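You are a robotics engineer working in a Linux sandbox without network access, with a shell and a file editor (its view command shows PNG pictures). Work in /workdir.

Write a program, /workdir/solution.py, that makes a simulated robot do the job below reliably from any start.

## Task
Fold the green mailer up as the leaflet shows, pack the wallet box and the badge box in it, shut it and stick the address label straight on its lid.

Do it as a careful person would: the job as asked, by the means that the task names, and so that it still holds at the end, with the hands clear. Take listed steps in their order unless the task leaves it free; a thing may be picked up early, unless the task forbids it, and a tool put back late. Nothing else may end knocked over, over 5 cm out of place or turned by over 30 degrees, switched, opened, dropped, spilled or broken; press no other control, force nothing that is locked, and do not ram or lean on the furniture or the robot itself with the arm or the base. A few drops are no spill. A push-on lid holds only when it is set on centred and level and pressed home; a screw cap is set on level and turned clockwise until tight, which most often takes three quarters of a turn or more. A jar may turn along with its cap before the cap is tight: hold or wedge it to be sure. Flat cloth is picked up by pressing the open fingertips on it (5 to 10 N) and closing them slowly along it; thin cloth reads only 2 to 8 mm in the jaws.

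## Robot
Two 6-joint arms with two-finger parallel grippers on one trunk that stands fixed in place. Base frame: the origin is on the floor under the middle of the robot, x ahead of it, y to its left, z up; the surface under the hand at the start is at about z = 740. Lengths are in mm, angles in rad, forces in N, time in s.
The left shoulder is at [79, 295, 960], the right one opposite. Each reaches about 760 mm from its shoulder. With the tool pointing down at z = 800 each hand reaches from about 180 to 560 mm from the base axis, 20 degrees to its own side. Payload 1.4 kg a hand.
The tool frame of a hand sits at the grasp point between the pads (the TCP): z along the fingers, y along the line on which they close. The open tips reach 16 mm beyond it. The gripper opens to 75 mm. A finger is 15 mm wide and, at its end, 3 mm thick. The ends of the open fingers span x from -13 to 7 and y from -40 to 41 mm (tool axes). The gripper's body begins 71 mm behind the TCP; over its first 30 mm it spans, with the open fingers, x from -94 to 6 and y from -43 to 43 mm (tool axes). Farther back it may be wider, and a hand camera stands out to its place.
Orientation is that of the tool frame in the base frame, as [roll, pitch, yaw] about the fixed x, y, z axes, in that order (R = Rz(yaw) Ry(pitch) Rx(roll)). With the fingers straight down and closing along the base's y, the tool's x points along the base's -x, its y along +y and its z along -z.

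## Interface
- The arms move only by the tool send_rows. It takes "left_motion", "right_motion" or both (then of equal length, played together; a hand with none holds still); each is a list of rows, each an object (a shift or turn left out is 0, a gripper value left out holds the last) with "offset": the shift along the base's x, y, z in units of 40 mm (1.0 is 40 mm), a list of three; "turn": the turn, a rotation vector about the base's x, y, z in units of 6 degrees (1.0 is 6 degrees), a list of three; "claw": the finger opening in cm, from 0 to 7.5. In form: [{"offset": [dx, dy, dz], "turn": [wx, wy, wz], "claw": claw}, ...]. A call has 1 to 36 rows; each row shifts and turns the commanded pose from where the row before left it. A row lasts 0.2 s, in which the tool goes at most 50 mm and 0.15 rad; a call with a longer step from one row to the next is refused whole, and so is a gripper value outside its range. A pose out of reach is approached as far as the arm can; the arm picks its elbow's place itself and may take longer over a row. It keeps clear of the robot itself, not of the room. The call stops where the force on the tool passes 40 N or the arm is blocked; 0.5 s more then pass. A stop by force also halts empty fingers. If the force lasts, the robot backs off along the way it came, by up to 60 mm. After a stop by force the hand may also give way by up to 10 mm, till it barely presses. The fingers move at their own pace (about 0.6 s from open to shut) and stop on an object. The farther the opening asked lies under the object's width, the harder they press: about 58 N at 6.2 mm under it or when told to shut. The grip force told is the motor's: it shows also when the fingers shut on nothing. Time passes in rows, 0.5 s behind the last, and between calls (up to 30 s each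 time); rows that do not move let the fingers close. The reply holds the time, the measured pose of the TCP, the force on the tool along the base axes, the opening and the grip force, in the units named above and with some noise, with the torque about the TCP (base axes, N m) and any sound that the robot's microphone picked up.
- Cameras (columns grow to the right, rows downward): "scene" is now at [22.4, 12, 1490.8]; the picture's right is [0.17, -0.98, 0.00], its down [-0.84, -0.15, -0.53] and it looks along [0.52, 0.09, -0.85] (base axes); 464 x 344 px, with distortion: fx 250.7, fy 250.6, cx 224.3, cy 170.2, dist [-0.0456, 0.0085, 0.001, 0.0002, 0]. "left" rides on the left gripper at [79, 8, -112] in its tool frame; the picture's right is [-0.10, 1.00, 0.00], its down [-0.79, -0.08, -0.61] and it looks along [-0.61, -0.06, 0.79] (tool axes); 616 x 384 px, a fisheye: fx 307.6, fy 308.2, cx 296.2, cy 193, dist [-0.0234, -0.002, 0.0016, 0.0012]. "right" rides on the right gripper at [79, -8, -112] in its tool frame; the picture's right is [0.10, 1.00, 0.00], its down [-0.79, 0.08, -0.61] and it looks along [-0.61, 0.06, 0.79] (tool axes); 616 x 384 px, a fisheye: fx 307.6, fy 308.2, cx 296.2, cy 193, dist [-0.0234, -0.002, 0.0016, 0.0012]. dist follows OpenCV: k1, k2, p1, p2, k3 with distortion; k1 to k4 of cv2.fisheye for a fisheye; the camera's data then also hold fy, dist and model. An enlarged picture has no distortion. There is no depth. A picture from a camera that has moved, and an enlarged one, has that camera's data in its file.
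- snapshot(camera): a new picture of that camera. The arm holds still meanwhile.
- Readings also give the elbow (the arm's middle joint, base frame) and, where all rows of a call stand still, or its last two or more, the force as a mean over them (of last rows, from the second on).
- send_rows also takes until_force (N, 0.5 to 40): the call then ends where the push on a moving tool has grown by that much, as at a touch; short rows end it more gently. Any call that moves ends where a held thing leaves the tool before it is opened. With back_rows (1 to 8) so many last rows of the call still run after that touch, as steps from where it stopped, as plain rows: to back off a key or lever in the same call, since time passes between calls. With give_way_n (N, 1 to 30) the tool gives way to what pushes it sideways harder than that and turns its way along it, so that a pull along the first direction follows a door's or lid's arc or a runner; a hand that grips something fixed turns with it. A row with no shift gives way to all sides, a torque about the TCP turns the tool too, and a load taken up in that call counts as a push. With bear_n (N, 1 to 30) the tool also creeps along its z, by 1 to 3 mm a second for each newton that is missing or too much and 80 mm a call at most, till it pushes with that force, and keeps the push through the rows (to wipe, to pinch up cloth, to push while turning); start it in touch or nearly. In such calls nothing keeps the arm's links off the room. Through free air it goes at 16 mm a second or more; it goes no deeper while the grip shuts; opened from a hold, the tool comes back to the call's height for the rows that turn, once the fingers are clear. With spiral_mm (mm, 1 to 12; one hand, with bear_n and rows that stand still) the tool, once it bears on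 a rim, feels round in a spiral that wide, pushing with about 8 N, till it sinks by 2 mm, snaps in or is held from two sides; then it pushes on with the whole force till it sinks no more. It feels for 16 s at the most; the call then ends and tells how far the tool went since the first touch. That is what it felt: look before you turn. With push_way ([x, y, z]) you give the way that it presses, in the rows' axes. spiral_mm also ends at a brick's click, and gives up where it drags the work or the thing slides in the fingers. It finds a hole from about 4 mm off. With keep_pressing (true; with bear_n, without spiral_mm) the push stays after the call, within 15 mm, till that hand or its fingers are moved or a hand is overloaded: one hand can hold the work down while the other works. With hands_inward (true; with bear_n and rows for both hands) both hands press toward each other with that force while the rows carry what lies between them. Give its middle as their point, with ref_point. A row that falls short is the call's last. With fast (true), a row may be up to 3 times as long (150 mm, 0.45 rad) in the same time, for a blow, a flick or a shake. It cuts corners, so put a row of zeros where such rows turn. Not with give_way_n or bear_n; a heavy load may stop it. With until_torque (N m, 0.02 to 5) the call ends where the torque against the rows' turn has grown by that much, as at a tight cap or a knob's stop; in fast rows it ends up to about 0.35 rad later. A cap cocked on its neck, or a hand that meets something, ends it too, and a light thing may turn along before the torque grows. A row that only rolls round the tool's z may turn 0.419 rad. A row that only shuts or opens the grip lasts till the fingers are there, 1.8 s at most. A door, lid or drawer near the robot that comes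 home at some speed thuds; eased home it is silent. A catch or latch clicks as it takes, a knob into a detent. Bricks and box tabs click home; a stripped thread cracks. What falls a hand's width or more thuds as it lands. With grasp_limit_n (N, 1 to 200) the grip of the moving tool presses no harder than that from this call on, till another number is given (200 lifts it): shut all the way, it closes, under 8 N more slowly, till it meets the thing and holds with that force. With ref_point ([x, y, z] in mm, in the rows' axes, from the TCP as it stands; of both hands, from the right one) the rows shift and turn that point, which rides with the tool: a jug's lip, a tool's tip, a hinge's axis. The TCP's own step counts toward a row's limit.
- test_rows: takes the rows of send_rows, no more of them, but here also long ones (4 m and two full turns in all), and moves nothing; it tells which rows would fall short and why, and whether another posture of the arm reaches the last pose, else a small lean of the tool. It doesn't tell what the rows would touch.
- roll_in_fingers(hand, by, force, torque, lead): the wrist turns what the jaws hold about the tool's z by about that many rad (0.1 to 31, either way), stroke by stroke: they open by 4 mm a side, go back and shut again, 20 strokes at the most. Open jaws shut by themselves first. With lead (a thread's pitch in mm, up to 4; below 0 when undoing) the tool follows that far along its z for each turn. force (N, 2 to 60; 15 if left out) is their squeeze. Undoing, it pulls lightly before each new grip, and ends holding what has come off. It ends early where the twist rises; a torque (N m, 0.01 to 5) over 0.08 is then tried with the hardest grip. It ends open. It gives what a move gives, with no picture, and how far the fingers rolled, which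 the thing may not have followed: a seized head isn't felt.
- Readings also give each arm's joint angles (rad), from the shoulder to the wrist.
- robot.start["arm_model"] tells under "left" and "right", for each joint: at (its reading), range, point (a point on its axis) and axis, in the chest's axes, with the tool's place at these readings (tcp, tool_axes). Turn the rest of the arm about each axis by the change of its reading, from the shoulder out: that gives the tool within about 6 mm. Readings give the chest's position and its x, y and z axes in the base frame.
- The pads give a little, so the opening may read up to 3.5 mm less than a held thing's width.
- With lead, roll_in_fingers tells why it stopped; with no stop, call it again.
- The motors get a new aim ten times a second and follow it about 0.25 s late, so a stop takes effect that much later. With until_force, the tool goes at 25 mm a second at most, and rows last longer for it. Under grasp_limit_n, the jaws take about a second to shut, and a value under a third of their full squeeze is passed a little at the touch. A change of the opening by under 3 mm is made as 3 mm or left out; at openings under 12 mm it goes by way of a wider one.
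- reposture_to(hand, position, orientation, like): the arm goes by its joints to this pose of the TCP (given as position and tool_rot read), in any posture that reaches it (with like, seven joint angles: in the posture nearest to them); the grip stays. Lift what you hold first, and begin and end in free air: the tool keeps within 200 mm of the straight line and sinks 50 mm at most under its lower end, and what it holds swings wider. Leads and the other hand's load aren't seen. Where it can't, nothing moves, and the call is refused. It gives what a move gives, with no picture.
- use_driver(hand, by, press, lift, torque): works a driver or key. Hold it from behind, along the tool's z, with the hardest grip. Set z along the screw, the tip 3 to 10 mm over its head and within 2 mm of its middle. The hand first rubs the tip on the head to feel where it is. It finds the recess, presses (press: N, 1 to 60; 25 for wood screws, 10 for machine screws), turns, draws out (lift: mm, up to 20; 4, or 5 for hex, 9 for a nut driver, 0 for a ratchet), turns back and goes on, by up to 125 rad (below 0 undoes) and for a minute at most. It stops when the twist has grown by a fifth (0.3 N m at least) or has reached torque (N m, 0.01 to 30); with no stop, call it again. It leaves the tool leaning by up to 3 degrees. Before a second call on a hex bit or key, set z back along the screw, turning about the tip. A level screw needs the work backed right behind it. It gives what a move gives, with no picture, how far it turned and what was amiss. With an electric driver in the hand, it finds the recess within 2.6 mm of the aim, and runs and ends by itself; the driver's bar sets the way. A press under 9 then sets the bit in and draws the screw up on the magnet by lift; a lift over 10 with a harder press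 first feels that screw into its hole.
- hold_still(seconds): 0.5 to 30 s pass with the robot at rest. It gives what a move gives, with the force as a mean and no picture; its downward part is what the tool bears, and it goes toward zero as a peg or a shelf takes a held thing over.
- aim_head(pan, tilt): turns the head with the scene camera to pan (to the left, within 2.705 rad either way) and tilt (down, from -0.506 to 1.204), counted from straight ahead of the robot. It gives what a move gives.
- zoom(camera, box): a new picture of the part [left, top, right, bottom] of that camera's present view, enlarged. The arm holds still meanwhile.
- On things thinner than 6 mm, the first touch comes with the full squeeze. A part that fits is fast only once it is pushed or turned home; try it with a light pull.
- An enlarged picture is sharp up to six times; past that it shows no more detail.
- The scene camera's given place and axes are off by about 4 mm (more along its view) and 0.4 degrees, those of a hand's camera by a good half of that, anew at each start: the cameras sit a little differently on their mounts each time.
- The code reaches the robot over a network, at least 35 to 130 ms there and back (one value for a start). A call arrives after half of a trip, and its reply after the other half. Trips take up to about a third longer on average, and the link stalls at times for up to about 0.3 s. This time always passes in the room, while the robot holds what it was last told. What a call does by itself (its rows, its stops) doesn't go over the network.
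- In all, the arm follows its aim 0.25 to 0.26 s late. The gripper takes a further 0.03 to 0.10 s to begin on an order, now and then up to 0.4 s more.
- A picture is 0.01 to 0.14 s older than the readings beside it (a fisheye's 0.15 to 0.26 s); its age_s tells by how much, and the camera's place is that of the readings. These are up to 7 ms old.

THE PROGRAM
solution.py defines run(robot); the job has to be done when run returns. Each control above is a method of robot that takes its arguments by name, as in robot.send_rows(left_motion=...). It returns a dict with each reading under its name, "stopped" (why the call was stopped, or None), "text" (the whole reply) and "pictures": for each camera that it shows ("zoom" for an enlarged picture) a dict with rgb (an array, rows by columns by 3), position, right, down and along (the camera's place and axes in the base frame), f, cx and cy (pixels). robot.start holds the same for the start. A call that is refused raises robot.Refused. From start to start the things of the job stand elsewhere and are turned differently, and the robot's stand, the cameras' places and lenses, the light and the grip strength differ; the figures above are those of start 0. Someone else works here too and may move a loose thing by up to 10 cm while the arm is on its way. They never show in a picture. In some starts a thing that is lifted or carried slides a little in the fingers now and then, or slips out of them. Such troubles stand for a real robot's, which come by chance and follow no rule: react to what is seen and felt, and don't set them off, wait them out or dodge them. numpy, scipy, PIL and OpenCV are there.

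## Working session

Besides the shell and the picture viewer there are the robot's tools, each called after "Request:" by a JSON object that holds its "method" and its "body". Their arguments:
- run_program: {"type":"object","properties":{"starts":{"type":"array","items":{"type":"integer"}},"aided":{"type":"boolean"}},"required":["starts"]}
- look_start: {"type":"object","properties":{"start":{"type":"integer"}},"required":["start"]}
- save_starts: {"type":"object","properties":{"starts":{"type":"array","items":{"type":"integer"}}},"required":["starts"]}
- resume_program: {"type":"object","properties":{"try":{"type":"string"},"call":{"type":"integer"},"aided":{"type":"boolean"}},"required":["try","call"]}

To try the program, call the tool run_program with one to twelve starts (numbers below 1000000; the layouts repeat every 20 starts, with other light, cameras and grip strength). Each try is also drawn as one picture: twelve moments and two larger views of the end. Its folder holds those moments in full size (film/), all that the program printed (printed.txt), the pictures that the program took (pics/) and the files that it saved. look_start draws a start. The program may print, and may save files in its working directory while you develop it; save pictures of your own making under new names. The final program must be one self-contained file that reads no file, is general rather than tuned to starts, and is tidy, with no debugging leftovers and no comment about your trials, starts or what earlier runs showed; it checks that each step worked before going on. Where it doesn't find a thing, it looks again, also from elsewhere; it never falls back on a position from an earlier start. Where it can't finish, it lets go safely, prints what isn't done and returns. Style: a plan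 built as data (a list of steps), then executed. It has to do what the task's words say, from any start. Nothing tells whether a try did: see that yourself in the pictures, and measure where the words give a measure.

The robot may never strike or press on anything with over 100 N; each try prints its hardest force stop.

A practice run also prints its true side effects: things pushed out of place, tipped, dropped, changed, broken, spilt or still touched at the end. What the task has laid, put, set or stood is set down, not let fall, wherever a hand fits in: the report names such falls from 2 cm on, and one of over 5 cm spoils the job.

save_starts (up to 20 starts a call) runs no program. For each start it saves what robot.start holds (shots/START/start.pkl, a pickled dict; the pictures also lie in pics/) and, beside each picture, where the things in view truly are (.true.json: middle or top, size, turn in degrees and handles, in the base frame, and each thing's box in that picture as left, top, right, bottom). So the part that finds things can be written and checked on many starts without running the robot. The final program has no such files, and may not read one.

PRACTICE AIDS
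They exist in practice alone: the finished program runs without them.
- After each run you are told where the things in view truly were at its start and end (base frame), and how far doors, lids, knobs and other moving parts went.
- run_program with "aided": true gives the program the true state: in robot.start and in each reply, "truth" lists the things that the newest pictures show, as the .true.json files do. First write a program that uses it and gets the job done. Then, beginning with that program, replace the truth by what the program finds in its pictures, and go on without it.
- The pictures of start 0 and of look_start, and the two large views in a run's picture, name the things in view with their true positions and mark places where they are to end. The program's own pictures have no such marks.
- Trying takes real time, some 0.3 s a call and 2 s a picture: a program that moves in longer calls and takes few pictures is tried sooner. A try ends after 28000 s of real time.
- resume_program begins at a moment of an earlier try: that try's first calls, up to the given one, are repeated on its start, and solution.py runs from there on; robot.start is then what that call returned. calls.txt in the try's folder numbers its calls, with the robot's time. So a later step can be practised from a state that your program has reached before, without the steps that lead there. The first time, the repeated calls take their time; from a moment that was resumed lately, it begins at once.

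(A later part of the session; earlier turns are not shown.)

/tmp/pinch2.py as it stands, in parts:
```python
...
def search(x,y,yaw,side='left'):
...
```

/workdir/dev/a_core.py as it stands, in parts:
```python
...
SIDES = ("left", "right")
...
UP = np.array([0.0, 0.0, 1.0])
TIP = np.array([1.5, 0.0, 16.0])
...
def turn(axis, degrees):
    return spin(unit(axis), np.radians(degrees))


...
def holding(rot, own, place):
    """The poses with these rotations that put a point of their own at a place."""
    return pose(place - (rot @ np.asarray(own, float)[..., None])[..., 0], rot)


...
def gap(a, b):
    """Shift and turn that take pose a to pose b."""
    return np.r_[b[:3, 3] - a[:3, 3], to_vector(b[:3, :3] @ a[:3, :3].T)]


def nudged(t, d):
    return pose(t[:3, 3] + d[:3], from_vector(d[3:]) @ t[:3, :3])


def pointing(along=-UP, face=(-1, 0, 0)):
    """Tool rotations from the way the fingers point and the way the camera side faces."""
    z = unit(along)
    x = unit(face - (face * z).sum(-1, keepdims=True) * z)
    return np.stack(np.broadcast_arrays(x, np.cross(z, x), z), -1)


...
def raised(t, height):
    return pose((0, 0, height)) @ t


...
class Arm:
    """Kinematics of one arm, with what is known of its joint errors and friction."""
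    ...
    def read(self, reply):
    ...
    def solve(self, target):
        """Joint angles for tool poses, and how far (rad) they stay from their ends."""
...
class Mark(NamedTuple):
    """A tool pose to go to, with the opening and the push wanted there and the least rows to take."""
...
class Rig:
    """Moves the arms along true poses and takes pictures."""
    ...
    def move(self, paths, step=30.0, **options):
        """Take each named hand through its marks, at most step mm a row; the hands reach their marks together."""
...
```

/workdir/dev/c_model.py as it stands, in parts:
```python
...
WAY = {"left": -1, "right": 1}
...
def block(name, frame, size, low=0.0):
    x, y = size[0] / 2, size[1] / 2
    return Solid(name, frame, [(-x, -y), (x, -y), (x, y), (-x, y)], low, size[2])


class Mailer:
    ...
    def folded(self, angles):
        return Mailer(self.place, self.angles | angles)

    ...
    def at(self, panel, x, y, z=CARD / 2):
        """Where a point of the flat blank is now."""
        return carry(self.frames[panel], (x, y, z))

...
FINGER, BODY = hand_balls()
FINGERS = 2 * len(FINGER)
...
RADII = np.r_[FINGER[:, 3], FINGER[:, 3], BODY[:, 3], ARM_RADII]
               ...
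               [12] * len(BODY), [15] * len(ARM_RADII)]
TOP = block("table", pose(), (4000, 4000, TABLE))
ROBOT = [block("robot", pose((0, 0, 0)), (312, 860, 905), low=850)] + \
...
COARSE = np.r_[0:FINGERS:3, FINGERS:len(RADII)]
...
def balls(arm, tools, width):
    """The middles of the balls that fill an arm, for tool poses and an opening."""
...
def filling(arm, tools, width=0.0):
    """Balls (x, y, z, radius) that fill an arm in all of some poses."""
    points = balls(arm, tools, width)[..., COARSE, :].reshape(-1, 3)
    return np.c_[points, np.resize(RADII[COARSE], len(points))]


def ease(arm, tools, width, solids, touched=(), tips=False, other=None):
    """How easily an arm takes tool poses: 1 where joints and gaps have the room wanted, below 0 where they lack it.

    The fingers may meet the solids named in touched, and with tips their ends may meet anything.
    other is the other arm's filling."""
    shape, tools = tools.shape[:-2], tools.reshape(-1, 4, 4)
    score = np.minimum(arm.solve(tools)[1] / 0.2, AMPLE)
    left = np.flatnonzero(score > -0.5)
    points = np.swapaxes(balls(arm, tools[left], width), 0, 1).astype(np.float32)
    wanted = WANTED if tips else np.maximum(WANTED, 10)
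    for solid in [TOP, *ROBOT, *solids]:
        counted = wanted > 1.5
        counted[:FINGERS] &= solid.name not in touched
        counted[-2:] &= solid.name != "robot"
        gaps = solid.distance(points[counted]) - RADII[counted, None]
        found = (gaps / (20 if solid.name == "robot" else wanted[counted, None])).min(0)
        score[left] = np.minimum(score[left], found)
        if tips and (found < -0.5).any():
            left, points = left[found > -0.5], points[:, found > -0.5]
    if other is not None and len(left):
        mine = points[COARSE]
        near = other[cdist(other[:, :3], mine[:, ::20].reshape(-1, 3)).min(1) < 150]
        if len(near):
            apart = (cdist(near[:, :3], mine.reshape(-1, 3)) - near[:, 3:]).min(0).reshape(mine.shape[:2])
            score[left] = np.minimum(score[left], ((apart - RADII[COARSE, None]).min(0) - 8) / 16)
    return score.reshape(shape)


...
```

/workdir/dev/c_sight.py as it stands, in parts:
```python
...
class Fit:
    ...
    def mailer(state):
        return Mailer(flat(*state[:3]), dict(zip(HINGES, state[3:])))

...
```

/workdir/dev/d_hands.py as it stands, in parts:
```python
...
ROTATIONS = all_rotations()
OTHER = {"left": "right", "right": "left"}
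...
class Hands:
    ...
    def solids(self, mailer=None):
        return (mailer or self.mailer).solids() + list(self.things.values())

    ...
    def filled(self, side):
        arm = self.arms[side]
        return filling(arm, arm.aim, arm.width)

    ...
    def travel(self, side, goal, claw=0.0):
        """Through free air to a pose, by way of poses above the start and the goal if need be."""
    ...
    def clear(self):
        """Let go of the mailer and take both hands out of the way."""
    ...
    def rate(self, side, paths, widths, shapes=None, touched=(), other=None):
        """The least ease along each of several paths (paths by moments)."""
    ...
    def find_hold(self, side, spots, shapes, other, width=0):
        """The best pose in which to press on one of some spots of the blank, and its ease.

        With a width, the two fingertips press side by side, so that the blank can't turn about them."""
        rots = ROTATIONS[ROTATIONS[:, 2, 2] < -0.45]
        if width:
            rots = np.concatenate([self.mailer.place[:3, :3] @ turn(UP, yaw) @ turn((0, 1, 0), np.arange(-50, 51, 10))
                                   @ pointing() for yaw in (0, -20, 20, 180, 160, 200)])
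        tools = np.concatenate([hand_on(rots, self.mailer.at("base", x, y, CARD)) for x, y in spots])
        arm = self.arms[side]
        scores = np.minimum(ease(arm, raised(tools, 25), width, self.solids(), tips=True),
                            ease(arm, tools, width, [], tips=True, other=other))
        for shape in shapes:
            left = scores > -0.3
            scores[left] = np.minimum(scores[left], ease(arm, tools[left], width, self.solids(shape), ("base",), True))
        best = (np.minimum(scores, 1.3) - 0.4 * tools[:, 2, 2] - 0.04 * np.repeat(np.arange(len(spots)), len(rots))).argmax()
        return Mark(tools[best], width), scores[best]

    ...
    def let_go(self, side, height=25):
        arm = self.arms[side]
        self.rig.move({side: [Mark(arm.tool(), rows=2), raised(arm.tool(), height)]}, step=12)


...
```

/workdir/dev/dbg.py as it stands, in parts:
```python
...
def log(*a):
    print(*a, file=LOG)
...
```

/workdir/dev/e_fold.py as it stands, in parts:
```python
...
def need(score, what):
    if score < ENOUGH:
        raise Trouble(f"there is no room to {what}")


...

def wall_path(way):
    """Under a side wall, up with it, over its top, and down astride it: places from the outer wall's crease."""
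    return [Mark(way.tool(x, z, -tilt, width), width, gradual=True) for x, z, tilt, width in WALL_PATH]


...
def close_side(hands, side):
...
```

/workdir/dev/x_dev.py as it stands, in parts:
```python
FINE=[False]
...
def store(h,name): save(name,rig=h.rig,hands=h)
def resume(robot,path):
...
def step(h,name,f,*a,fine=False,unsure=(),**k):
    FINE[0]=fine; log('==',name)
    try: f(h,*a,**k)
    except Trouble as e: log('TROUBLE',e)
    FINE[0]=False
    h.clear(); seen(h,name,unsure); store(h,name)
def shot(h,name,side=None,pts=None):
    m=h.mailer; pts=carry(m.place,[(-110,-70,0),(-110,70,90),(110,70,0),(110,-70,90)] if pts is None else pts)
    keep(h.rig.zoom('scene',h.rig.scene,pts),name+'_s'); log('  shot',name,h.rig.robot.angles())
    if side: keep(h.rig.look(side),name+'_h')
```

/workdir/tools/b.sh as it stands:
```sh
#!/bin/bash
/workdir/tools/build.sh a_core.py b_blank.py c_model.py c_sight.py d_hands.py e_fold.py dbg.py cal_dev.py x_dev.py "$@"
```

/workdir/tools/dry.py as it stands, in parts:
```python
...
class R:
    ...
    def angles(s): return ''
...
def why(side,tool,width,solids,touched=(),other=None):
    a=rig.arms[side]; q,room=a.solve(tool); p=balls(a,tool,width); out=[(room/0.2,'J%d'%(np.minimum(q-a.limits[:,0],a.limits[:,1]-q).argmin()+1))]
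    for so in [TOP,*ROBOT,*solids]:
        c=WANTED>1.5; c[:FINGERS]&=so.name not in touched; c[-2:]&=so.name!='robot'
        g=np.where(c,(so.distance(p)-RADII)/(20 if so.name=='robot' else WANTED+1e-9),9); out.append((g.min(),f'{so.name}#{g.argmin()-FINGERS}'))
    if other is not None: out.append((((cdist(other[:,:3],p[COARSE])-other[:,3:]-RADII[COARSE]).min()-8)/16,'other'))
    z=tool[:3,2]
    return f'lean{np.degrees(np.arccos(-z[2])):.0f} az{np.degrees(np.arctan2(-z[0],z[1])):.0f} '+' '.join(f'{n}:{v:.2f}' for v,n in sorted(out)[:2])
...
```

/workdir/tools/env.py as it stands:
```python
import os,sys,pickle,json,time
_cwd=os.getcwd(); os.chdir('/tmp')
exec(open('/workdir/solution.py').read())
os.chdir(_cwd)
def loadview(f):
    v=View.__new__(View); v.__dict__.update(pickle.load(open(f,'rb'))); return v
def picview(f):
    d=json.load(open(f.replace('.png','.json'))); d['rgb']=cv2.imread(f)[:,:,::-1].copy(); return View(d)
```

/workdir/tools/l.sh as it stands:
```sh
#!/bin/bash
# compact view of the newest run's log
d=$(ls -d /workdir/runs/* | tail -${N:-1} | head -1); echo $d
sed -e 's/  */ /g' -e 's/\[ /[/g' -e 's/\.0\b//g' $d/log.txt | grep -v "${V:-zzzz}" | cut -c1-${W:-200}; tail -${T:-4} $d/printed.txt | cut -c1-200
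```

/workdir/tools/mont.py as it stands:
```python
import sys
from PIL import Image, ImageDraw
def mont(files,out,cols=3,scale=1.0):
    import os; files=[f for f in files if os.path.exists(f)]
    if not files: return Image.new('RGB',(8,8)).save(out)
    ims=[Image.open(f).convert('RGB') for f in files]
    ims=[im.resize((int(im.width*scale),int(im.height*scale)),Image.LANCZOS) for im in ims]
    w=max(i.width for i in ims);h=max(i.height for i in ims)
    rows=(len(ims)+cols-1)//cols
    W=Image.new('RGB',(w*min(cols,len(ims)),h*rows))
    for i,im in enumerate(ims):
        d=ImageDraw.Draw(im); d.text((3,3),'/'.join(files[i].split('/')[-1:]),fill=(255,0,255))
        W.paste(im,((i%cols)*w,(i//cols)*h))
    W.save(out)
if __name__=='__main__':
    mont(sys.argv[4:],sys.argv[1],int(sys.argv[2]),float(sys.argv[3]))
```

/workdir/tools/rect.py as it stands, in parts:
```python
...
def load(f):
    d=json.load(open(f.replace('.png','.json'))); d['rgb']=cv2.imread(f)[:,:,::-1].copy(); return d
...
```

View /workdir/runs/051_start14/film.png

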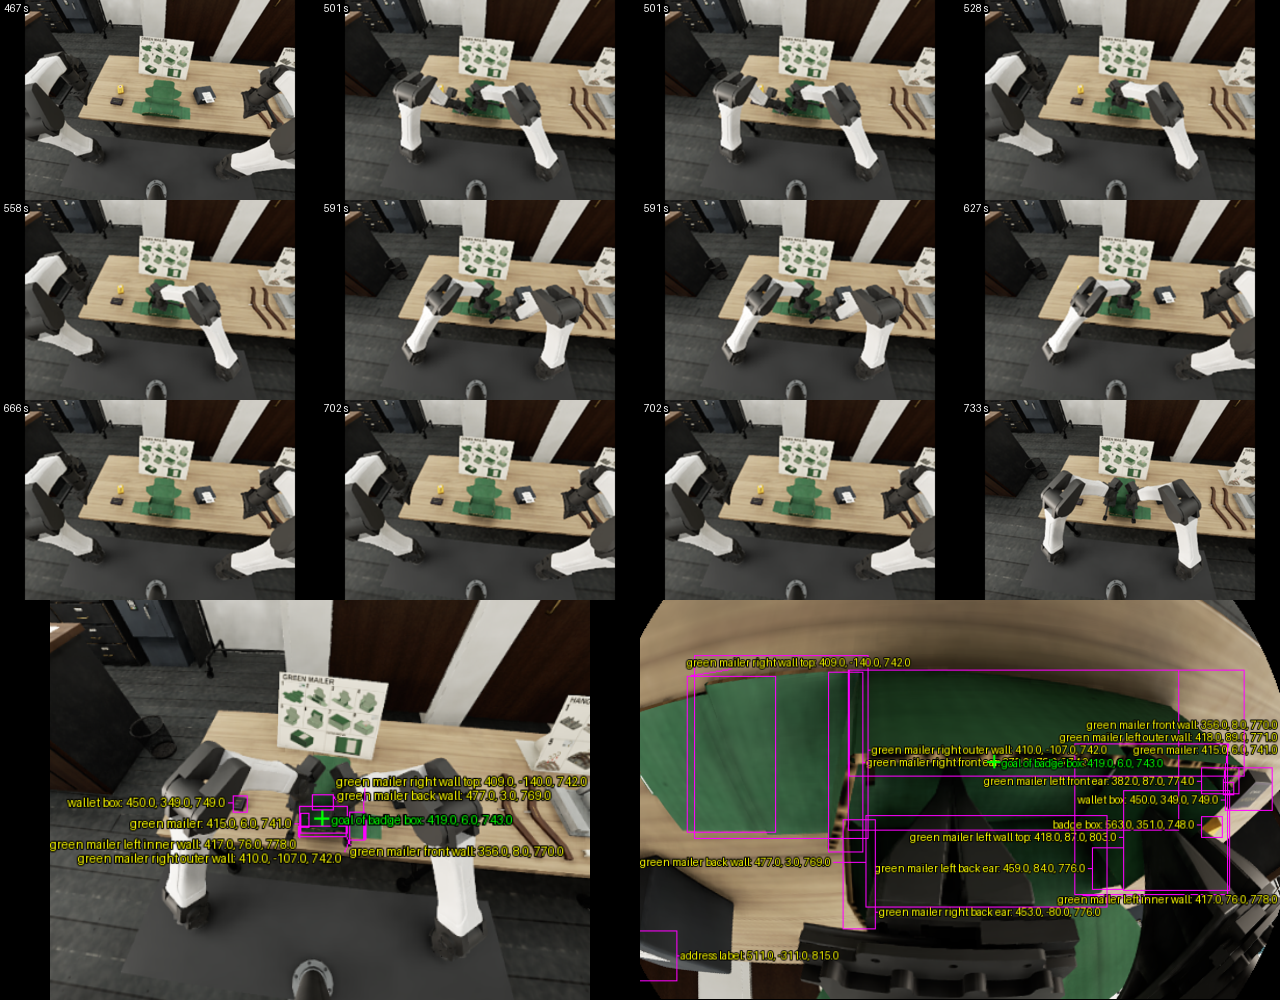

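```bash
cd /workdir && cat > dev/e24.py <<'EOF'
def run(robot):
    rig=Rig(robot); rng=np.random.default_rng(1); out=[]
    rots=ROTATIONS[ROTATIONS[:,2,2]<-0.45]
    def row(a,b,claw=None):
        d=gap(a,b); r={'offset':(d[:3]/40).tolist(),'turn':(np.degrees(d[3:])/6).tolist()}
        if claw is not None: r['claw']=claw/10
        return r
    L,R=rig.arms['left'],rig.arms['right']
    n=0
    while n<500:
        c=np.array([rng.uniform(340,450),rng.uniform(-40,40),820])
        off=np.array([rng.uniform(-80,80),0,rng.uniform(-50,50)])
        rl,rr=rots[rng.integers(len(rots))],rots[rng.integers(len(rots))]
        l0,l1=[holding(rl,TIP,c+off/2+(0,y,0)) for y in (190,-10)]
        r0,r1=[holding(rr,TIP,c-off/2-(0,y,0)) for y in (190,-10)]
        if min(L.solve(np.array([l0,l1]))[1].min(),R.solve(np.array([r0,r1]))[1].min())<0.15: continue
        if max(np.linalg.norm(gap(L.reading,l0)[3:]),np.linalg.norm(gap(R.reading,r0)[3:]))>2.3: continue
        wl,wr=rng.choice([0,75]),rng.choice([0,75]); n+=1
        ls=[L.reading]+[nudged(l0,gap(l0,l1)*t) for t in np.linspace(0,1,34)]
        rs=[R.reading]+[nudged(r0,gap(r0,r1)*t) for t in np.linspace(0,1,34)]
        try: rep=robot.test_rows(left_motion=[row(a,b,wl) for a,b in zip(ls,ls[1:])],right_motion=[row(a,b,wr) for a,b in zip(rs,rs[1:])])
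        except robot.Refused as e: log('ref',e); continue
        out.append((ls,rs,wl,wr,rep['text']))
        if n<3: log(rep['text'][:1500], list(rep))
    pickle.dump(out,open('coll.pkl','wb'))
EOF
tools/b.sh e24.py
```

```text
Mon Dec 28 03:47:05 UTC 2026
```

Request:
{"method": "run_program", "body": {"starts": [14]}}

```text
start 14: the program ran to its end; ended at 40 s after 500 calls; force stops 0; side effects: none; picture: runs/052_start14/film.png
truly, at the start (base frame, mm): green mailer middle [406.0, 57.0, 741.0], turned -88.0 degrees; wallet box middle [450.0, 349.0, 749.0], turned -94.0 degrees; green mailer inside top [410.0, 58.0, 743.0], turned -88.0 degrees; badge box middle [563.0, 351.0, 748.0], turned -160.0 degrees; address label middle [511.0, -311.0, 815.0], turned -75.0 degrees; green mailer right front ear middle [331.0, -48.0, 741.0], turned to -0.0 degrees (shut 90.0, open 0.0); green mailer front wall middle [326.0, 54.0, 741.0], turned to 0.0 degrees (shut 90.0, open 0.0); green mailer right outer wall middle [410.0, -56.0, 741.0], turned to -0.0 degrees (shut 90.0, open 0.0); green mailer right wall top middle [412.0, -88.0, 741.0], turned to -0.0 degrees (shut 90.0, open 0.0); green mailer right inner wall middle [413.0, -120.0, 741.0], turned to -0.0 degrees (shut 90.0, open 0.0); green mailer right back ear middle [490.0, -42.0, 741.0], turned to 0.0 degrees (shut 90.0, open 0.0); green mailer left front ear middle [323.0, 157.0, 741.0], turned to -0.0 degrees (shut 90.0, open 0.0); green mailer back wall middle [487.0, 60.0, 741.0], turned to -0.0 degrees (shut 90.0, open 0.0); green mailer left outer wall middle [402.0, 170.0, 741.0], turned to -0.0 degrees (shut 90.0, open 0.0); green mailer left wall top middle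 [401.0, 203.0, 741.0], turned to -0.0 degrees (shut 90.0, open 0.0); green mailer right lid wing middle [570.0, -30.0, 741.0], turned to 0.0 degrees (shut 90.0, open 0.0)
truly, at the end (base frame, mm): green mailer middle [406.0, 57.0, 741.0], turned -88.0 degrees; wallet box middle [450.0, 349.0, 749.0], turned -94.0 degrees; green mailer inside top [410.0, 58.0, 743.0], turned -88.0 degrees; badge box middle [563.0, 351.0, 748.0], turned -160.0 degrees; address label middle [511.0, -311.0, 815.0], turned -75.0 degrees; green mailer right front ear middle [331.0, -48.0, 741.0], turned to -0.0 degrees (shut 90.0, open 0.0); green mailer front wall middle [326.0, 54.0, 741.0], turned to 0.0 degrees (shut 90.0, open 0.0); green mailer right outer wall middle [410.0, -56.0, 741.0], turned to -0.0 degrees (shut 90.0, open 0.0); green mailer right wall top middle [412.0, -88.0, 741.0], turned to -0.0 degrees (shut 90.0, open 0.0); green mailer right inner wall middle [413.0, -120.0, 741.0], turned to -0.0 degrees (shut 90.0, open 0.0); green mailer right back ear middle [490.0, -42.0, 741.0], turned to 0.0 degrees (shut 90.0, open 0.0); green mailer left front ear middle [323.0, 157.0, 741.0], turned to -0.0 degrees (shut 90.0, open 0.0); green mailer back wall middle [487.0, 60.0, 741.0], turned to -0.0 degrees (shut 90.0, open 0.0); green mailer left outer wall middle [402.0, 170.0, 741.0], turned to -0.0 degrees (shut 90.0, open 0.0); green mailer left wall top middle [401.0, 203.0, 741.0], turned to -0.0 degrees (shut 90.0, open 0.0); green mailer right lid wing middle [570.0, -30.0, 741.0], turned to 0.0 degrees (shut 90.0, open 0.0)
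truly, parts that move: green mailer right front ear turns from 90 (shut) to 0 (open) degrees: -0 at the start, -0 to -0 on the way, -0 at the end; green mailer front wall turns from 90 (shut) to 0 (open) degrees: 0 at the start, 0 to 0 on the way, 0 at the end; green mailer right outer wall turns from 90 (shut) to 0 (open) degrees: -0 at the start, -0 to -0 on the way, -0 at the end; green mailer right wall top turns from 90 (shut) to 0 (open) degrees: -0 at the start, -0 to -0 on the way, -0 at the end; green mailer right inner wall turns from 90 (shut) to 0 (open) degrees: -0 at the start, -0 to -0 on the way, -0 at the end; green mailer right back ear turns from 90 (shut) to 0 (open) degrees: 0 at the start, 0 to 0 on the way, 0 at the end; green mailer left front ear turns from 90 (shut) to 0 (open) degrees: -0 at the start, -0 to -0 on the way, -0 at the end; green mailer back wall turns from 90 (shut) to 0 (open) degrees: -0 at the start, -0 to -0 on the way, -0 at the end
```

```bash
cd /workdir && head -c 2500 runs/052_start14/log.txt
```

```text
every row is in reach ['stopped', 'text', 'every row is in reach', 'pictures']
left hand would fall short: row 18, 19 (row 18: the arm would meet the other arm; short by 7.0 mm and 0.0 rad; no clear posture reaches the last pose from here)
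right hand would fall short: row 17, 18 (row 17: the arm would meet the other arm; short by 6.0 mm and 0.0 rad; another posture of the arm reaches the last pose) ['stopped', 'text', 'left hand would fall short', 'right hand would fall short', 'pictures']
```

```bash
cd /workdir && cat > /tmp/c1.py <<'EOF'
exec(open('/workdir/tools/env.py').read())
import re
st=pickle.load(open('/workdir/shots/14/start.pkl','rb'))
L,R=Arm(st,'left'),Arm(st,'right')
D=pickle.load(open('/workdir/runs/052_start14/coll.pkl','rb'))
data=[]
for ls,rs,wl,wr,t in D:
    m=re.findall(r'(left|right) hand would fall short: row ([\d, ]+)\(row (\d+): the arm would meet the other arm; short by ([\d.]+) mm',t)
    if not m:
        if 'every row' in t: data.append((ls,rs,wl,wr,None))
        continue
    k=min(int(x[2]) for x in m); data.append((ls,rs,wl,wr,k))
print(len(D),len(data),sum(d[4] is None for d in data))
pickle.dump(data,open('/tmp/coll.pkl','wb'))
res=[]
for ls,rs,wl,wr,k in data:
    if k is None or k<3: continue
    l,r=ls[k],rs[k]
    for tag,(a,b) in (('w',(wl,wr)),):
        pl,pr=balls(L,l,a),balls(R,r,b)
        g=cdist(pl,pr)-RADII[:,None]-RADII
        i,j=np.unravel_index(g.argmin(),g.shape); res.append((g.min(),i-FINGERS,j-FINGERS,wl,wr))
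res=np.array(res); print(np.percentile(res[:,0],[0,5,25,50,75,90,95,99,100]))
for w in (0,75): print(w,np.percentile(res[(res[:,3]==w)&(res[:,4]==w),0],[0,5,25,50,75,90,95,100]))
print(res[np.argsort(-res[:,0])[:25]])
print('free min gaps',np.percentile([ (cdist(balls(L,ls[-1],wl),balls(R,rs[-1],wr))-RADII[:,None]-RADII).min() for ls,rs,wl,wr,k in data if k is None],[0,10,50]))
EOF
python3 /tmp/c1.py
```

```text
500 495 374
[-42.4 -24.6 -16.5  -3.9   9.4  18.3  25.9  34.9  36.3]
0 [-24.6 -19.8  -9.   -0.7  17.2  27.6  29.9  36.3]
75 [-29.7 -24.3 -15.6  -5.3   8.1  11.4  14.8  17.7]
[[ 36.3  16.    8.    0.    0. ]
 [ 35.7   6.   16.    0.   75. ]
 [ 31.7   0.   16.    0.   75. ]
 [ 30.    0.   16.    0.    0. ]
 [ 29.3  16.    2.    0.    0. ]
 [ 26.2  16.    8.   75.    0. ]
 [ 25.9   0.   16.    0.    0. ]
 [ 24.4   8.   11.    0.   75. ]
 [ 24.1   3.   16.    0.    0. ]
 [ 21.8  16.  -24.    0.   75. ]
 [ 19.8  16.   16.   75.    0. ]
 [ 18.9  16.   16.    0.    0. ]
 [ 18.3  11.    6.    0.    0. ]
 [ 17.7  16.   16.   75.   75. ]
 [ 16.7  16.   16.   75.    0. ]
 [ 16.4  16.   15.   75.   75. ]
 [ 15.8  16.   16.   75.    0. ]
 [ 14.8  16.   16.   75.    0. ]
 [ 14.8  16.   16.    0.   75. ]
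 [ 14.7  16.    8.   75.    0. ]
 [ 14.2  -5.   16.   75.    0. ]
 [ 14.   11.   16.   75.   75. ]
 [ 14.   16.    6.    0.    0. ]
 [ 12.5  16.    8.    0.    0. ]
 [ 12.5   6.   16.    0.    0. ]]
free min gaps [-63.9 -40.3 -17.3]
```

```bash
cd /workdir && cat > /tmp/c2.py <<'EOF'
exec(open('/workdir/tools/env.py').read())
import collections
st=pickle.load(open('/workdir/shots/14/start.pkl','rb'))
L,R=Arm(st,'left'),Arm(st,'right')
data=pickle.load(open('/tmp/coll.pkl','rb'))
C=collections.defaultdict(list)
for ls,rs,wl,wr,k in data:
    if k is not None: continue
    pl,pr=balls(L,np.array(ls[1:]),wl),balls(R,np.array(rs[1:]),wr)
    g=np.linalg.norm(pl[:,:,None]-pr[:,None],axis=-1)-RADII[:,None]-RADII
    g=g.min(0)
    grp=lambda i:'f' if i<FINGERS else 'rail' if i<FINGERS+9 else 'mot' if i<FINGERS+12 else 'cam' if i<FINGERS+16 else 'a%d'%(i-FINGERS-16)
    G=np.array([grp(i) for i in range(len(RADII))])
    for a in set(G):
        for b in set(G):
            if a<=b: C[a,b].append(min(g[G==a][:,G==b].min(),g[G==b][:,G==a].min()))
for k,v in sorted(C.items()):
    if min(v)<30: print(k,np.percentile(v,[0,1,3,10]).round())
EOF
python3 /tmp/c2.py
```

```text
(np.str_('a0'), np.str_('a0')) [-65. -49. -42. -20.]
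(np.str_('a0'), np.str_('a1')) [-63. -47. -37. -21.]
(np.str_('a0'), np.str_('a2')) [-49. -18. -11.   9.]
(np.str_('a0'), np.str_('a3')) [-8.  0. 17. 42.]
(np.str_('a0'), np.str_('a4')) [ 6. 33. 48. 76.]
(np.str_('a0'), np.str_('cam')) [-49. -38. -31.  -8.]
(np.str_('a0'), np.str_('f')) [-40. -13.   6.  28.]
(np.str_('a0'), np.str_('mot')) [-64. -59. -52. -32.]
(np.str_('a0'), np.str_('rail')) [-40. -36. -15.  -2.]
(np.str_('a1'), np.str_('a1')) [-66. -56. -33.  -1.]
(np.str_('a1'), np.str_('a2')) [-67. -51. -38.  -4.]
(np.str_('a1'), np.str_('a3')) [-50. -33. -10.  20.]
(np.str_('a1'), np.str_('a4')) [-42.  -6.  22.  55.]
(np.str_('a1'), np.str_('a5')) [-11.  11.  55.  95.]
(np.str_('a1'), np.str_('a6')) [ 26.  47.  77. 118.]
(np.str_('a1'), np.str_('cam')) [-58. -27.  -7.  28.]
(np.str_('a1'), np.str_('f')) [14. 42. 57. 73.]
(np.str_('a1'), np.str_('mot')) [-64. -40. -26.  -7.]
(np.str_('a1'), np.str_('rail')) [-2. 15. 24. 43.]
(np.str_('a2'), np.str_('a2')) [-53. -31. -12.  37.]
(np.str_('a2'), np.str_('a3')) [-42. -25.   4.  44.]
(np.str_('a2'), np.str_('a4')) [-19. -11.  28.  80.]
(np.str_('a2'), np.str_('a5')) [ -4.  15.  69. 110.]
(np.str_('a2'), np.str_('cam')) [-42.  12.  31.  69.]
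(np.str_('a2'), np.str_('mot')) [-38. -13.   2.  28.]
(np.str_('a3'), np.str_('a3')) [-32. -10.  35.  85.]
(np.str_('a3'), np.str_('a4')) [-37.  24.  68. 113.]
(np.str_('a3'), np.str_('a5')) [  3.  52.  93. 140.]
(np.str_('a3'), np.str_('cam')) [  3.  50.  72. 101.]
(np.str_('a3'), np.str_('mot')) [-14.  22.  30.  58.]
(np.str_('a4'), np.str_('a4')) [  6.  64. 111. 155.]
(np.str_('a4'), np.str_('mot')) [23. 52. 63. 91.]
(np.str_('cam'), np.str_('cam')) [-27. -25. -18.   3.]
(np.str_('cam'), np.str_('f')) [-24. -16. -11.   3.]
(np.str_('cam'), np.str_('mot')) [-53. -48. -41. -31.]
(np.str_('cam'), np.str_('rail')) [-34. -31. -26. -19.]
(np.str_('f'), np.str_('f')) [-21. -20. -19. -17.]
(np.str_('f'), np.str_('mot')) [-37. -37. -30. -17.]
(np.str_('f'), np.str_('rail')) [-27. -25. -25. -23.]
(np.str_('mot'), np.str_('mot')) [-67. -59. -52. -26.]
(np.str_('mot'), np.str_('rail')) [-47. -43. -41. -37.]
(np.str_('rail'), np.str_('rail')) [-32. -31. -30. -27.]
```

```bash
cd /workdir && cat > /tmp/c3.py <<'EOF'
exec(open('/workdir/tools/env.py').read())
import re,collections
st=pickle.load(open('/workdir/shots/14/start.pkl','rb'))
A={s:Arm(st,s) for s in SIDES}
print([ (A[s].reading[:3,3],A[s].width) for s in SIDES])
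D=pickle.load(open('/workdir/runs/052_start14/coll.pkl','rb'))
res=[];free=[]
for ls,rs,wl,wr,t in D:
    for s,path,w in (('left',ls,wl),('right',rs,wr)):
        o=OTHER[s]; po=balls(A[o],A[o].reading,A[o].width)
        m=re.search(s+r' hand would fall short: row ([\d, ]+)\(row (\d+): the arm would meet the other arm; short by ([\d.]+) mm',t)
        if m:
            k=int(m[2])
            if k<3: continue
            g=cdist(balls(A[s],path[k],w),po)-RADII[:,None]-RADII
            i,j=np.unravel_index(g.argmin(),g.shape); res.append((g.min(),i-FINGERS,j-FINGERS,w))
        elif s+' hand would' not in t:
            p=balls(A[s],np.array(path[1:]),w); g=(np.linalg.norm(p[:,:,None]-po,axis=-1)-RADII[:,None]-RADII).min(0)
            i,j=np.unravel_index(g.argmin(),g.shape); free.append((g.min(),i-FINGERS,j-FINGERS,w))
res=np.array(res);free=np.array(free)
print(len(res),np.percentile(res[:,0],[0,5,25,50,75,90,95,99,100])); print(res[np.argsort(-res[:,0])[:12]])
print(len(free),np.percentile(free[:,0],[0,1,5,25,50]))
EOF
python3 /tmp/c3.py
```

```text
[(array([225.9, 501.4, 979.4]), 74.9), (array([269.6, -57.9, 956.5]), 74.9)]
133 [-53.5 -39.4 -11.   37.7 114.3 351.9 386.8 437.4 457.2]
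[[457.2 -22.   23.    0. ]
 [438.8   8.   23.    0. ]
 [434.4  15.   23.    0. ]
 [415.8  16.   23.   75. ]
 [412.5  15.   23.   75. ]
 [407.2  15.   23.   75. ]
 [396.8  15.   23.    0. ]
 [380.1  16.   23.    0. ]
 [380.   17.   23.    0. ]
 [374.1  15.   23.   75. ]
 [368.3   8.   23.   75. ]
 [359.7  17.   23.   75. ]]
862 [-62.5 -50.2 -39.2  14.4 233.2]
```

```bash
cd /workdir && cat > /tmp/c4.py <<'EOF'
exec(open('/workdir/tools/env.py').read())
import re,collections
st=pickle.load(open('/workdir/shots/14/start.pkl','rb'))
L,R=Arm(st,'left'),Arm(st,'right')
D=pickle.load(open('/workdir/runs/052_start14/coll.pkl','rb'))
print(collections.Counter(re.sub(r'[\d.]+(, [\d]+)*','N',d[4])[:230] for d in D).most_common(8))
for n,(ls,rs,wl,wr,t) in enumerate(D[:24]):
    pl,pr=balls(L,np.array(ls[1:]),wl),balls(R,np.array(rs[1:]),wr)
    g=(np.linalg.norm(pl[:,:,None]-pr[:,None],axis=-1)-RADII[:,None]-RADII).min((1,2))
    print(n,wl,wr,g[::4].round().astype(int),re.findall(r'row [\d, ]+\(',t))
EOF
python3 /tmp/c4.py
```

```text
[('every row is in reach', 374), ('left hand would fall short: row N (row N: the arm would meet the other arm; short by N mm and N rad; no clear posture reaches the last pose from here)', 32), ('left hand would fall short: row N (row N: the arm would meet the other arm; short by N mm and N rad; another posture of the arm reaches the last pose)', 23), ('right hand would fall short: row N (row N: the arm would meet the other arm; short by N mm and N rad; another posture of the arm reaches the last pose)', 18), ('left hand would fall short: row N (row N: the arm would meet the other arm; short by N mm and N rad; no clear posture reaches the last pose from here; it does with the tool turned by [-NN, -N] rad about the base axes)', 15), ('left hand would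 fall short: row N (row N: the arm would meet the other arm; short by N mm and N rad; no clear posture reaches the last pose from here; it does with the tool turned by [-N, -N, -N] rad about the base axes)', 14), ('left hand would fall short: row N (row N: the arm would meet the other arm; short by N mm and N rad; another posture of the arm reaches the last pose)\nright hand would fall short: row N (row N: the arm would meet the other arm; sh', 5), ('left hand would fall short: row N (row N: the arm would meet the other arm; short by N mm and N rad; no clear posture reaches the last pose from here)\nright hand would fall short: row N (row N: the arm would meet the other arm; sh', 4)]
0 75 0 [238 187 136  86  35 -15 -46 -22  -4] []
1 0 0 [213 162 113  64  14 -32 -48 -57 -39] ['row 18, 19 (', 'row 17, 18 (']
2 75 0 [252 205 158 113  72  43  26   4 -24] ['row 32 (']
3 0 0 [304 259 215 173 134  97  63  39  15] []
4 0 75 [325 280 236 192 149 108  73  46  24] []
5 75 75 [252 205 157 111  67  26 -26 -55 -52] []
6 75 0 [320 272 224 177 129  83  40   7  -6] []
7 75 0 [244 195 146  99  56  23  -8 -16 -33] ['row 24 (']
8 0 0 [247 196 146  96  50   9  -8 -41 -16] []
9 75 75 [295 248 200 153 105  56   8 -24 -34] []
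10 0 75 [ 97  49   0 -36 -32 -26 -19 -37 -21] []
11 75 0 [237 189 140  92  43  -5 -36 -37 -44] []
12 75 0 [310 262 214 167 120  75  34   4 -17] ['row 33, 34 (', 'row 34 (']
13 75 0 [295 248 202 156 111  66  24 -22 -41] ['row 28 (']
14 0 75 [285 237 189 143  97  56  22 -10 -12] []
15 75 75 [321 273 224 176 128  80  34  -5 -20] []
16 0 75 [236 190 146 108  76  42   6 -13  -8] ['row 26 (']
17 0 75 [253 207 165 124  82  42  -2 -23 -31] ['row 28 (']
18 75 75 [355 309 263 218 174 132  94  61  28] []
19 0 0 [333 290 248 208 173 140  96  56  22] []
20 75 75 [260 214 169 126  84  43   6 -17 -34] []
21 0 0 [269 221 172 124  77  31  -7 -21 -20] []
22 75 75 [199 147  97  46  -1 -29 -39 -45 -50] []
23 75 75 [210 159 109  61  19 -13 -46 -22 -33] []
```

```bash
cd /workdir && cat > /tmp/c3.py <<'EOF'
exec(open('/workdir/tools/env.py').read())
import re,collections
st=pickle.load(open('/workdir/shots/14/start.pkl','rb'))
A={s:Arm(st,s) for s in SIDES}
D=pickle.load(open('/workdir/runs/052_start14/coll.pkl','rb'))
for s in SIDES:
  for hyp in ('now','first','last','same'):
    res=[];free=[];o=OTHER[s]
    for ls,rs,wl,wr,t in D:
        path,w,op,ow=(ls,wl,rs,wr) if s=='left' else (rs,wr,ls,wl)
        op=np.array({'now':[op[0]]*35,'first':[op[1]]*35,'last':[op[-1]]*35,'same':op}[hyp])
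        po=balls(A[o],op,75)[:,COARSE]; p=balls(A[s],np.array(path),75)[:,COARSE]; r=RADII[COARSE]
        g=(np.linalg.norm(p[:,:,None]-po[:,None],axis=-1)-r[:,None]-r).min((1,2))
        m=re.search(s+r' hand would fall short: row ([\d, ]+)\(row (\d+): the arm would meet the other arm; short by ([\d.]+) mm',t)
        if m:
            if int(m[2])>2: res.append(g[int(m[2])])
        elif s+' hand would' not in t: free.append(g[1:].min())
    print(s,hyp,len(res),np.percentile(res,[0,5,25,50,75,95,100]).round(),'free',np.percentile(free,[0,1,5,25,50]).round())
EOF
python3 /tmp/c3.py
```

```text
left now 103 [-54. -39. -19.  13.  56. 104. 128.] free [-62. -54. -44. -28.   7.]
left first 103 [  2.  44.  79. 102. 119. 132. 158.] free [-59. -37.  -4.  58.  95.]
left last 103 [-58. -49. -37. -27. -17.  -6.   2.] free [-69. -65. -57. -38. -22.]
left same 103 [-41. -25. -15.  -5.   9.  19.  26.] free [-69. -65. -58. -38. -22.]
right now 30 [234. 274. 319. 342. 380. 437. 453.] free [176. 198. 222. 293. 344.]
right first 30 [ 39.  51.  88. 104. 117. 129. 153.] free [-68. -45. -14.  45.  87.]
right last 30 [-56. -51. -41. -32. -17.  -9.  -6.] free [-70. -65. -59. -41. -25.]
right same 30 [-42. -23. -15.  -8.   6.  14.  15.] free [-67. -64. -58. -41. -25.]
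```

```bash
cd /workdir && cat > /tmp/c5.py <<'EOF'
exec(open('/workdir/tools/env.py').read())
st=pickle.load(open('/workdir/shots/14/start.pkl','rb'))
L,R=Arm(st,'left'),Arm(st,'right')
data=pickle.load(open('/tmp/coll.pkl','rb'))
for e16,e11 in ((0,0),(15,0),(22,0),(22,8),(30,0)):
    r=RADII.copy(); r[FINGERS+16]+=e16; r[FINGERS+11]+=e11
    res=[]
    for ls,rs,wl,wr,k in data:
        if k is None or k<3: continue
        g=cdist(balls(L,ls[k],wl),balls(R,rs[k],wr))-r[:,None]-r
        i,j=np.unravel_index(g.argmin(),g.shape); res.append((g.min(),i-FINGERS,j-FINGERS))
    res=np.array(res); print(e16,e11,np.percentile(res[:,0],[0,25,50,75,90,95,100]).round(), res[np.argsort(-res[:,0])[:5]].round().tolist())
EOF
python3 /tmp/c5.py
```

```text
0 0 [-42. -17.  -4.   9.  18.  26.  36.] [[36.0, 16.0, 8.0], [36.0, 6.0, 16.0], [32.0, 0.0, 16.0], [30.0, 0.0, 16.0], [29.0, 16.0, 2.0]]
15 0 [-42. -22. -16.  -7.   1.  11.  24.] [[24.0, 5.0, 16.0], [21.0, 16.0, 8.0], [21.0, 6.0, 16.0], [17.0, 0.0, 16.0], [15.0, 0.0, 16.0]]
22 0 [-46. -30. -22. -13.  -5.   4.  15.] [[15.0, 16.0, 16.0], [14.0, 16.0, 8.0], [14.0, 6.0, 16.0], [10.0, 0.0, 16.0], [8.0, 0.0, 16.0]]
22 8 [-46. -30. -23. -14.  -6.   4.  15.] [[15.0, 16.0, 16.0], [14.0, 16.0, 8.0], [14.0, 6.0, 16.0], [10.0, 0.0, 16.0], [8.0, 0.0, 16.0]]
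30 0 [-62. -42. -30. -21. -12.  -4.   6.] [[6.0, 16.0, 8.0], [6.0, 6.0, 16.0], [2.0, 0.0, 16.0], [0.0, 0.0, 16.0], [-1.0, 16.0, 16.0]]
```

```bash
cd /workdir && python3 - <<'EOF'
import re
p='dev/c_model.py'; s=open(p).read()
s=s.replace('''TOP = block("table"''','''# Toward the other arm the robot wants more room around each wrist motor.
SHY = RADII + 22 * (np.arange(len(RADII)) == FINGERS + len(BODY))
TOP = block("table"''')
s=s.replace("np.resize(RADII[COARSE], len(points))","np.resize(SHY[COARSE], len(points))").replace("((apart - RADII[COARSE, None])","((apart - SHY[COARSE, None])")
open(p,'w').write(s)
p='dev/d_hands.py'; s=open(p).read()
s=s.replace("ease(arm, raised(tools, 25), width, self.solids(), tips=True),","ease(arm, raised(tools, 25), width, self.solids(), tips=True, other=other),")
open(p,'w').write(s)
p='dev/e_fold.py'; s=open(p).read()
s=s.replace('''def wall_path(way):''','''def bear_on_ears(hands, side):
    """Lay the open fingers on both ears of a side and draw them down and together, which stands the walls upright."""
    m, way, ears = hands.mailer, WAY[side], [f"{side} front ear", f"{side} back ear"]
    upright = {"front wall": 92, "back wall": 92} | {ear: max(m.angles[ear], 84) for ear in ears}
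    shapes = [m.folded({name: m.angles[name] + (angle - m.angles[name]) * t for name, angle in upright.items()})
              for t in (0, 0, 0.5, 1)]
    ends = np.array([[shape.at(ear, way * 115, y) for ear, y in zip(ears, (-99.8, 99.8))] for shape in shapes])
    widths = np.minimum(np.linalg.norm(ends[:, 1] - ends[:, 0], axis=1) - 4, 75)
    places = ends.mean(1) + np.outer((22, 0, 0, 0), UP)
    leans = [(45, 1, (-12, 0, 7.5)), (35, 1, (-7, 0, 13))] + [(lean, face, TIP) for lean in (0, 15) for face in (1, -1)]
    paths = np.array([holding(m.place[:3, :3] @ turn((0, 1, 0), way * lean) @ pointing(face=(-way * face, 0, 0)),
                              edge, places) for lean, face, edge in leans])
    scores = hands.rate(side, paths, widths, shapes, ears, hands.filled(OTHER[side]))
    best = (np.minimum(scores, 0.8) - np.linspace(0, 0.2, len(leans))).argmax()
    need(scores[best], "stand the walls up")
    hands.travel(side, paths[best, 0], widths[0])
    hands.rig.move({side: [Mark(tool, width, -force * UP, 4, True)
                           for tool, width, force in zip(paths[best, 1:], widths[1:], (4, 6, 8))]}, step=6, grasp_limit_n=15)
    hands.mailer = shapes[-1]


def wall_path(way):''')
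open(p,'w').write(s)
EOF
sed -i 's/-RADII\[COARSE\]).min()-8/-SHY[COARSE]).min()-8/' tools/dry.py
cat > dev/e23.py <<'EOF'
def run(robot):
    h=resume(robot,'050_start14/li0'); rig=h.rig
    def g(h):
        bear_on_ears(h,'right'); shot(h,'g'); h.let_go('right'); h.mailer=h.mailer.folded({'front wall':82,'back wall':80,'right front ear':78,'right back ear':78})
    step(h,'upright',g,fine=True)
    class Stop(Exception): pass
    def wait(s,w=rig.wait):
        w(s)
        if s==2: raise Stop
    rig.wait=wait
    try: close_side(h,'left')
    except Stop: pass
    del rig.wait
    shot(h,'first')
    h.mailer=h.mailer.folded({'left outer wall':90,'left wall top':70,'left inner wall':105})
    L=h.arms['left']; rig.move({'left':[Mark(L.tool(),L.width+5,0*UP,rows=3)]},grasp_limit_n=8)
    h.let_go('right'); store(h,'astride')
    FINE[0]=True
    bear_on_ears(h,'right'); shot(h,'g2')
    rig.move({'left':[Mark(raised(L.aim,-8),0,-4*UP,rows=8),Mark(raised(L.aim,-8),0,-14*UP,rows=8)]},grasp_limit_n=30); shot(h,'sq')
    rig.move({'left':[Mark(L.tool(),24,rows=4),raised(L.tool(),60)]},step=10); h.let_go('right')
    FINE[0]=False
    h.clear(); shot(h,'end'); store(h,'end')
EOF
tools/b.sh e23.py; python3 tools/dry.py '
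h=H(415,6,-92,front_wall=77,back_wall=67,left_front_ear=77,left_back_ear=77,right_front_ear=77,right_back_ear=77,left_wing=21,left_inner_wall=16)
print(T(bear_on_ears,h,"right"),NEEDS)
h.mailer=h.mailer.folded({"front wall":82,"back wall":80}); VERB[0]=True
close_side(h,"left"); print(NEEDS)
'
```

```text
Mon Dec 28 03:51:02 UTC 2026
0.6 [('stand the walls up', 0.6)]
   hold 0.68 [25. -0.  7.] lean40 az-24 other:0.82 front wall#2:0.92
   hold 0.77 [25. -0.  7.] lean40 az-24 other:0.91 front wall#2:0.92
   hold 0.92 [25. -0.  7.] lean40 az-24 front wall#2:0.92 right back ear#0:0.93
[('stand the walls up', 0.6), ('close the left side', 0.9)]
```

Request:
{"method": "resume_program", "body": {"try": "050_start14", "call": 230, "aided": true}}

```text
start 14: the program ran to its end; ended at 797 s after 32 calls; force stops 0; side effects: none; picture: runs/053_start14/film.png
truly, at the start (base frame, mm): green mailer middle [406.0, 57.0, 741.0], turned -88.0 degrees; wallet box middle [450.0, 349.0, 749.0], turned -94.0 degrees; green mailer inside top [410.0, 58.0, 743.0], turned -88.0 degrees; badge box middle [563.0, 351.0, 748.0], turned -160.0 degrees; address label middle [511.0, -311.0, 815.0], turned -75.0 degrees; green mailer right front ear middle [331.0, -48.0, 741.0], turned to -0.0 degrees (shut 90.0, open 0.0); green mailer front wall middle [326.0, 54.0, 741.0], turned to 0.0 degrees (shut 90.0, open 0.0); green mailer right outer wall middle [410.0, -56.0, 741.0], turned to -0.0 degrees (shut 90.0, open 0.0); green mailer right wall top middle [412.0, -88.0, 741.0], turned to -0.0 degrees (shut 90.0, open 0.0); green mailer right inner wall middle [413.0, -120.0, 741.0], turned to -0.0 degrees (shut 90.0, open 0.0); green mailer right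 back ear middle [490.0, -42.0, 741.0], turned to 0.0 degrees (shut 90.0, open 0.0); green mailer left front ear middle [323.0, 157.0, 741.0], turned to -0.0 degrees (shut 90.0, open 0.0); green mailer back wall middle [487.0, 60.0, 741.0], turned to -0.0 degrees (shut 90.0, open 0.0); green mailer left outer wall middle [402.0, 170.0, 741.0], turned to -0.0 degrees (shut 90.0, open 0.0); green mailer left wall top middle [401.0, 203.0, 741.0], turned to -0.0 degrees (shut 90.0, open 0.0); green mailer right lid wing middle [570.0, -30.0, 741.0], turned to 0.0 degrees (shut 90.0, open 0.0)
truly, at the end (base frame, mm): green mailer middle [426.0, 1.0, 741.0], turned -94.0 degrees; wallet box middle [450.0, 349.0, 749.0], turned -94.0 degrees; green mailer inside top [430.0, 1.0, 743.0], turned -94.0 degrees; badge box middle [563.0, 351.0, 748.0], turned -160.0 degrees; address label middle [511.0, -311.0, 815.0], turned -75.0 degrees; label feeder middle [550.0, -301.0, 777.0], turned -75.0 degrees; green mailer right inner wall middle [413.0, -176.0, 744.0], turned to 1.1 degrees (shut 90.0, open 0.0); green mailer right wall top middle [415.0, -144.0, 742.0], turned to 1.2 degrees (shut 90.0, open 0.0); green mailer left wall top middle [434.0, 122.0, 791.0], turned to 30.1 degrees (shut 90.0, open 0.0); green mailer left inner wall middle [432.0, 97.0, 808.0], turned to 70.4 degrees (shut 90.0, open 0.0); green mailer right lid wing middle [491.0, -97.0, 849.0], turned to 0.0 degrees (shut 90.0, open 0.0); green mailer right front ear middle [385.0, -85.0, 772.0], turned to 67.5 degrees (shut 90.0, open 0.0); green mailer right outer wall middle [418.0, -111.0, 742.0], turned to 0.5 degrees (shut 90.0, open 0.0); green mailer left front ear middle [399.0, 87.0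, 772.0], turned to 80.7 degrees (shut 90.0, open 0.0); green mailer left outer wall middle [433.0, 103.0, 765.0], turned to 51.0 degrees (shut 90.0, open 0.0); green mailer left lid wing middle [503.0, 90.0, 849.0], turned to 1.9 degrees (shut 90.0, open 0.0)
truly, parts that move: green mailer right front ear turns from 90 (shut) to 0 (open) degrees: -0 at the start, -0 to 79.9 on the way, 67.5 at the end; green mailer front wall turns from 90 (shut) to 0 (open) degrees: 0 at the start, 0 to 84.3 on the way, 83 at the end; green mailer right outer wall turns from 90 (shut) to 0 (open) degrees: -0 at the start, -0 to 14.2 on the way, 0.5 at the end; green mailer right wall top turns from 90 (shut) to 0 (open) degrees: -0 at the start, -0.5 to 1.2 on the way, 1.2 at the end; green mailer right inner wall turns from 90 (shut) to 0 (open) degrees: -0 at the start, -0 to 1.1 on the way, 1.1 at the end; green mailer right back ear turns from 90 (shut) to 0 (open) degrees: 0 at the start, 0 to 85.5 on the way, 77.1 at the end; green mailer left front ear turns from 90 (shut) to 0 (open) degrees: -0 at the start, -0 to 105.8 on the way, 80.7 at the end; green mailer back wall turns from 90 (shut) to 0 (open) degrees: -0 at the start, -0 to 83.6 on the way, 79.4 at the end
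```

```bash
cd /workdir && tools/l.sh
```

```text
/workdir/runs/053_start14
== upright
 need stand the walls up 0.47 cpu 0.3
232 bear_ r 73,4,60 m-1,1,1 f-1,0,-4 w64 BW=71 FW=78 LFE=77 M=[420,6,741]-91 RBE=82 RFE=79 RIW=0 ROW=0 RWT=-0 t0
233 bear_ r 73,5,57 m-4,-2,1 f-3,1,-7 w45 BW=78 FW=80 L=-0 RFE=76
234 bear_ r 74,5,52 m-6,-5,0 f-4,1,-9 w28 BW=83 FW=84 RFE=77
 shot g BW=83.6 FW=84.3 LFE=77.8 L=-0.7 RBE=82.2 RFE=77.1 RIW=0.5 ROW=0.4 RWT=-0.5 M=[420, 6, 741] -91 t0
SEEN FW=83? BW=78? LFE=79 LBE=77? LIW=14 LW=5 RFE=76 RBE=77? [421. 3.] -92 [421, 6, 741] -91 3s
saved upright at call 238
 need close the left side 0.88 cpu 11
242 close l -76,4,66 m5,-4,-2 f0,0,-1 w64 BW=74 FW=79 LBE=100 LFE=105 LIW=36 LLW=2 LOW=93 LWT=22 M=[421,6,741]-91 RBE=77 RFE=75
244 close l -74,12,43 m-5,-12,-16 f0,2,-4 w15 FW=78 LBE=92 LFE=91 LIW=110 LOW=90 LWT=51
 shot first BW=75.3 FW=78.9 LBE=90.4 LFE=89.6 LIW=115 LLW=2.8 LOW=90 LWT=49.7 RBE=77.5 RFE=75.6 ROW=0.4 M=[421, 6, 741] -91 t0
247 run l -75,11,42 m0,1,2 f0,0,1 w19 BW=75 LBE=90 LFE=89 LIW=107 LOW=89 LWT=47
saved astride at call 248
 need stand the walls up 0.47 cpu 11.4
250 bear_ r 74,3,61 m-2,-1,-2 f-1,1,-4 w48 LBE=89 LIW=108 M=[421,6,742]-92 RBE=81 RWT=-0
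251 bear_ r 75,0,55 m-5,1,1 f-4,1,-7 w35 M=[422,6,742]-91 RBE=82
252 bear_ r 73,0,51 m-6,0,1 f-4,2,-9 w25 RBE=84 RFE=78
 shot g2 LBE=89.4 LFE=89.4 LIW=108.1 LLW=2.8 LOW=89.4 LWT=47.2 RBE=84.9 RFE=78.4 ROW=0.5 RWT=-0.5 M=[422, 6, 742] -91 t0
254 run l -79,14,43 m3,-2,-8 f0,5,-9 w8 LBE=90 LFE=90 LIW=122 LOW=90 LWT=57 M=[422,6,741]-92 RBE=85
255 run l -80,11,41 m4,1,-5 f0,5,-19 w8 LBE=89 LIW=121 LWT=58
 shot sq LBE=89.9 LFE=90 LIW=121 LLW=2.8 LOW=90.5 LWT=58.4 RBE=85.5 RFE=78.8 ROW=0.6 RWT=-0.5 M=[422, 6, 741] -92 t0
257 run l -83,0,33 m3,11,8 f0,0,1 w24 FW=84 LFE=89 LIW=112 LOW=88 LWT=46 M=[424,17,747]-92 RBE=74 RFE=68 ROW=4 t4
258 run l -79,5,94 m-1,6,7 f0,-2,3 w24 LBE=88 LFE=88 LIW=90 LLW=1 LOW=81 LWT=36 M=[427,22,762]-93 RFE=67 ROW=14 t14
 shot end LFE=80.7 LIW=70.4 LLW=1.9 LOW=51 LWT=30.1 RFE=67.5 RIW=1.1 ROW=0.5 RWT=1.2 M=[426, 1, 741] -94 t0
saved end at call 262
```

```bash
cd /workdir/runs/053_start14 && python3 ../../tools/mont.py /tmp/m.png 2 1.3 g_s.png upright.png first_s.png sq_s.png
```

```text
(no output)
```

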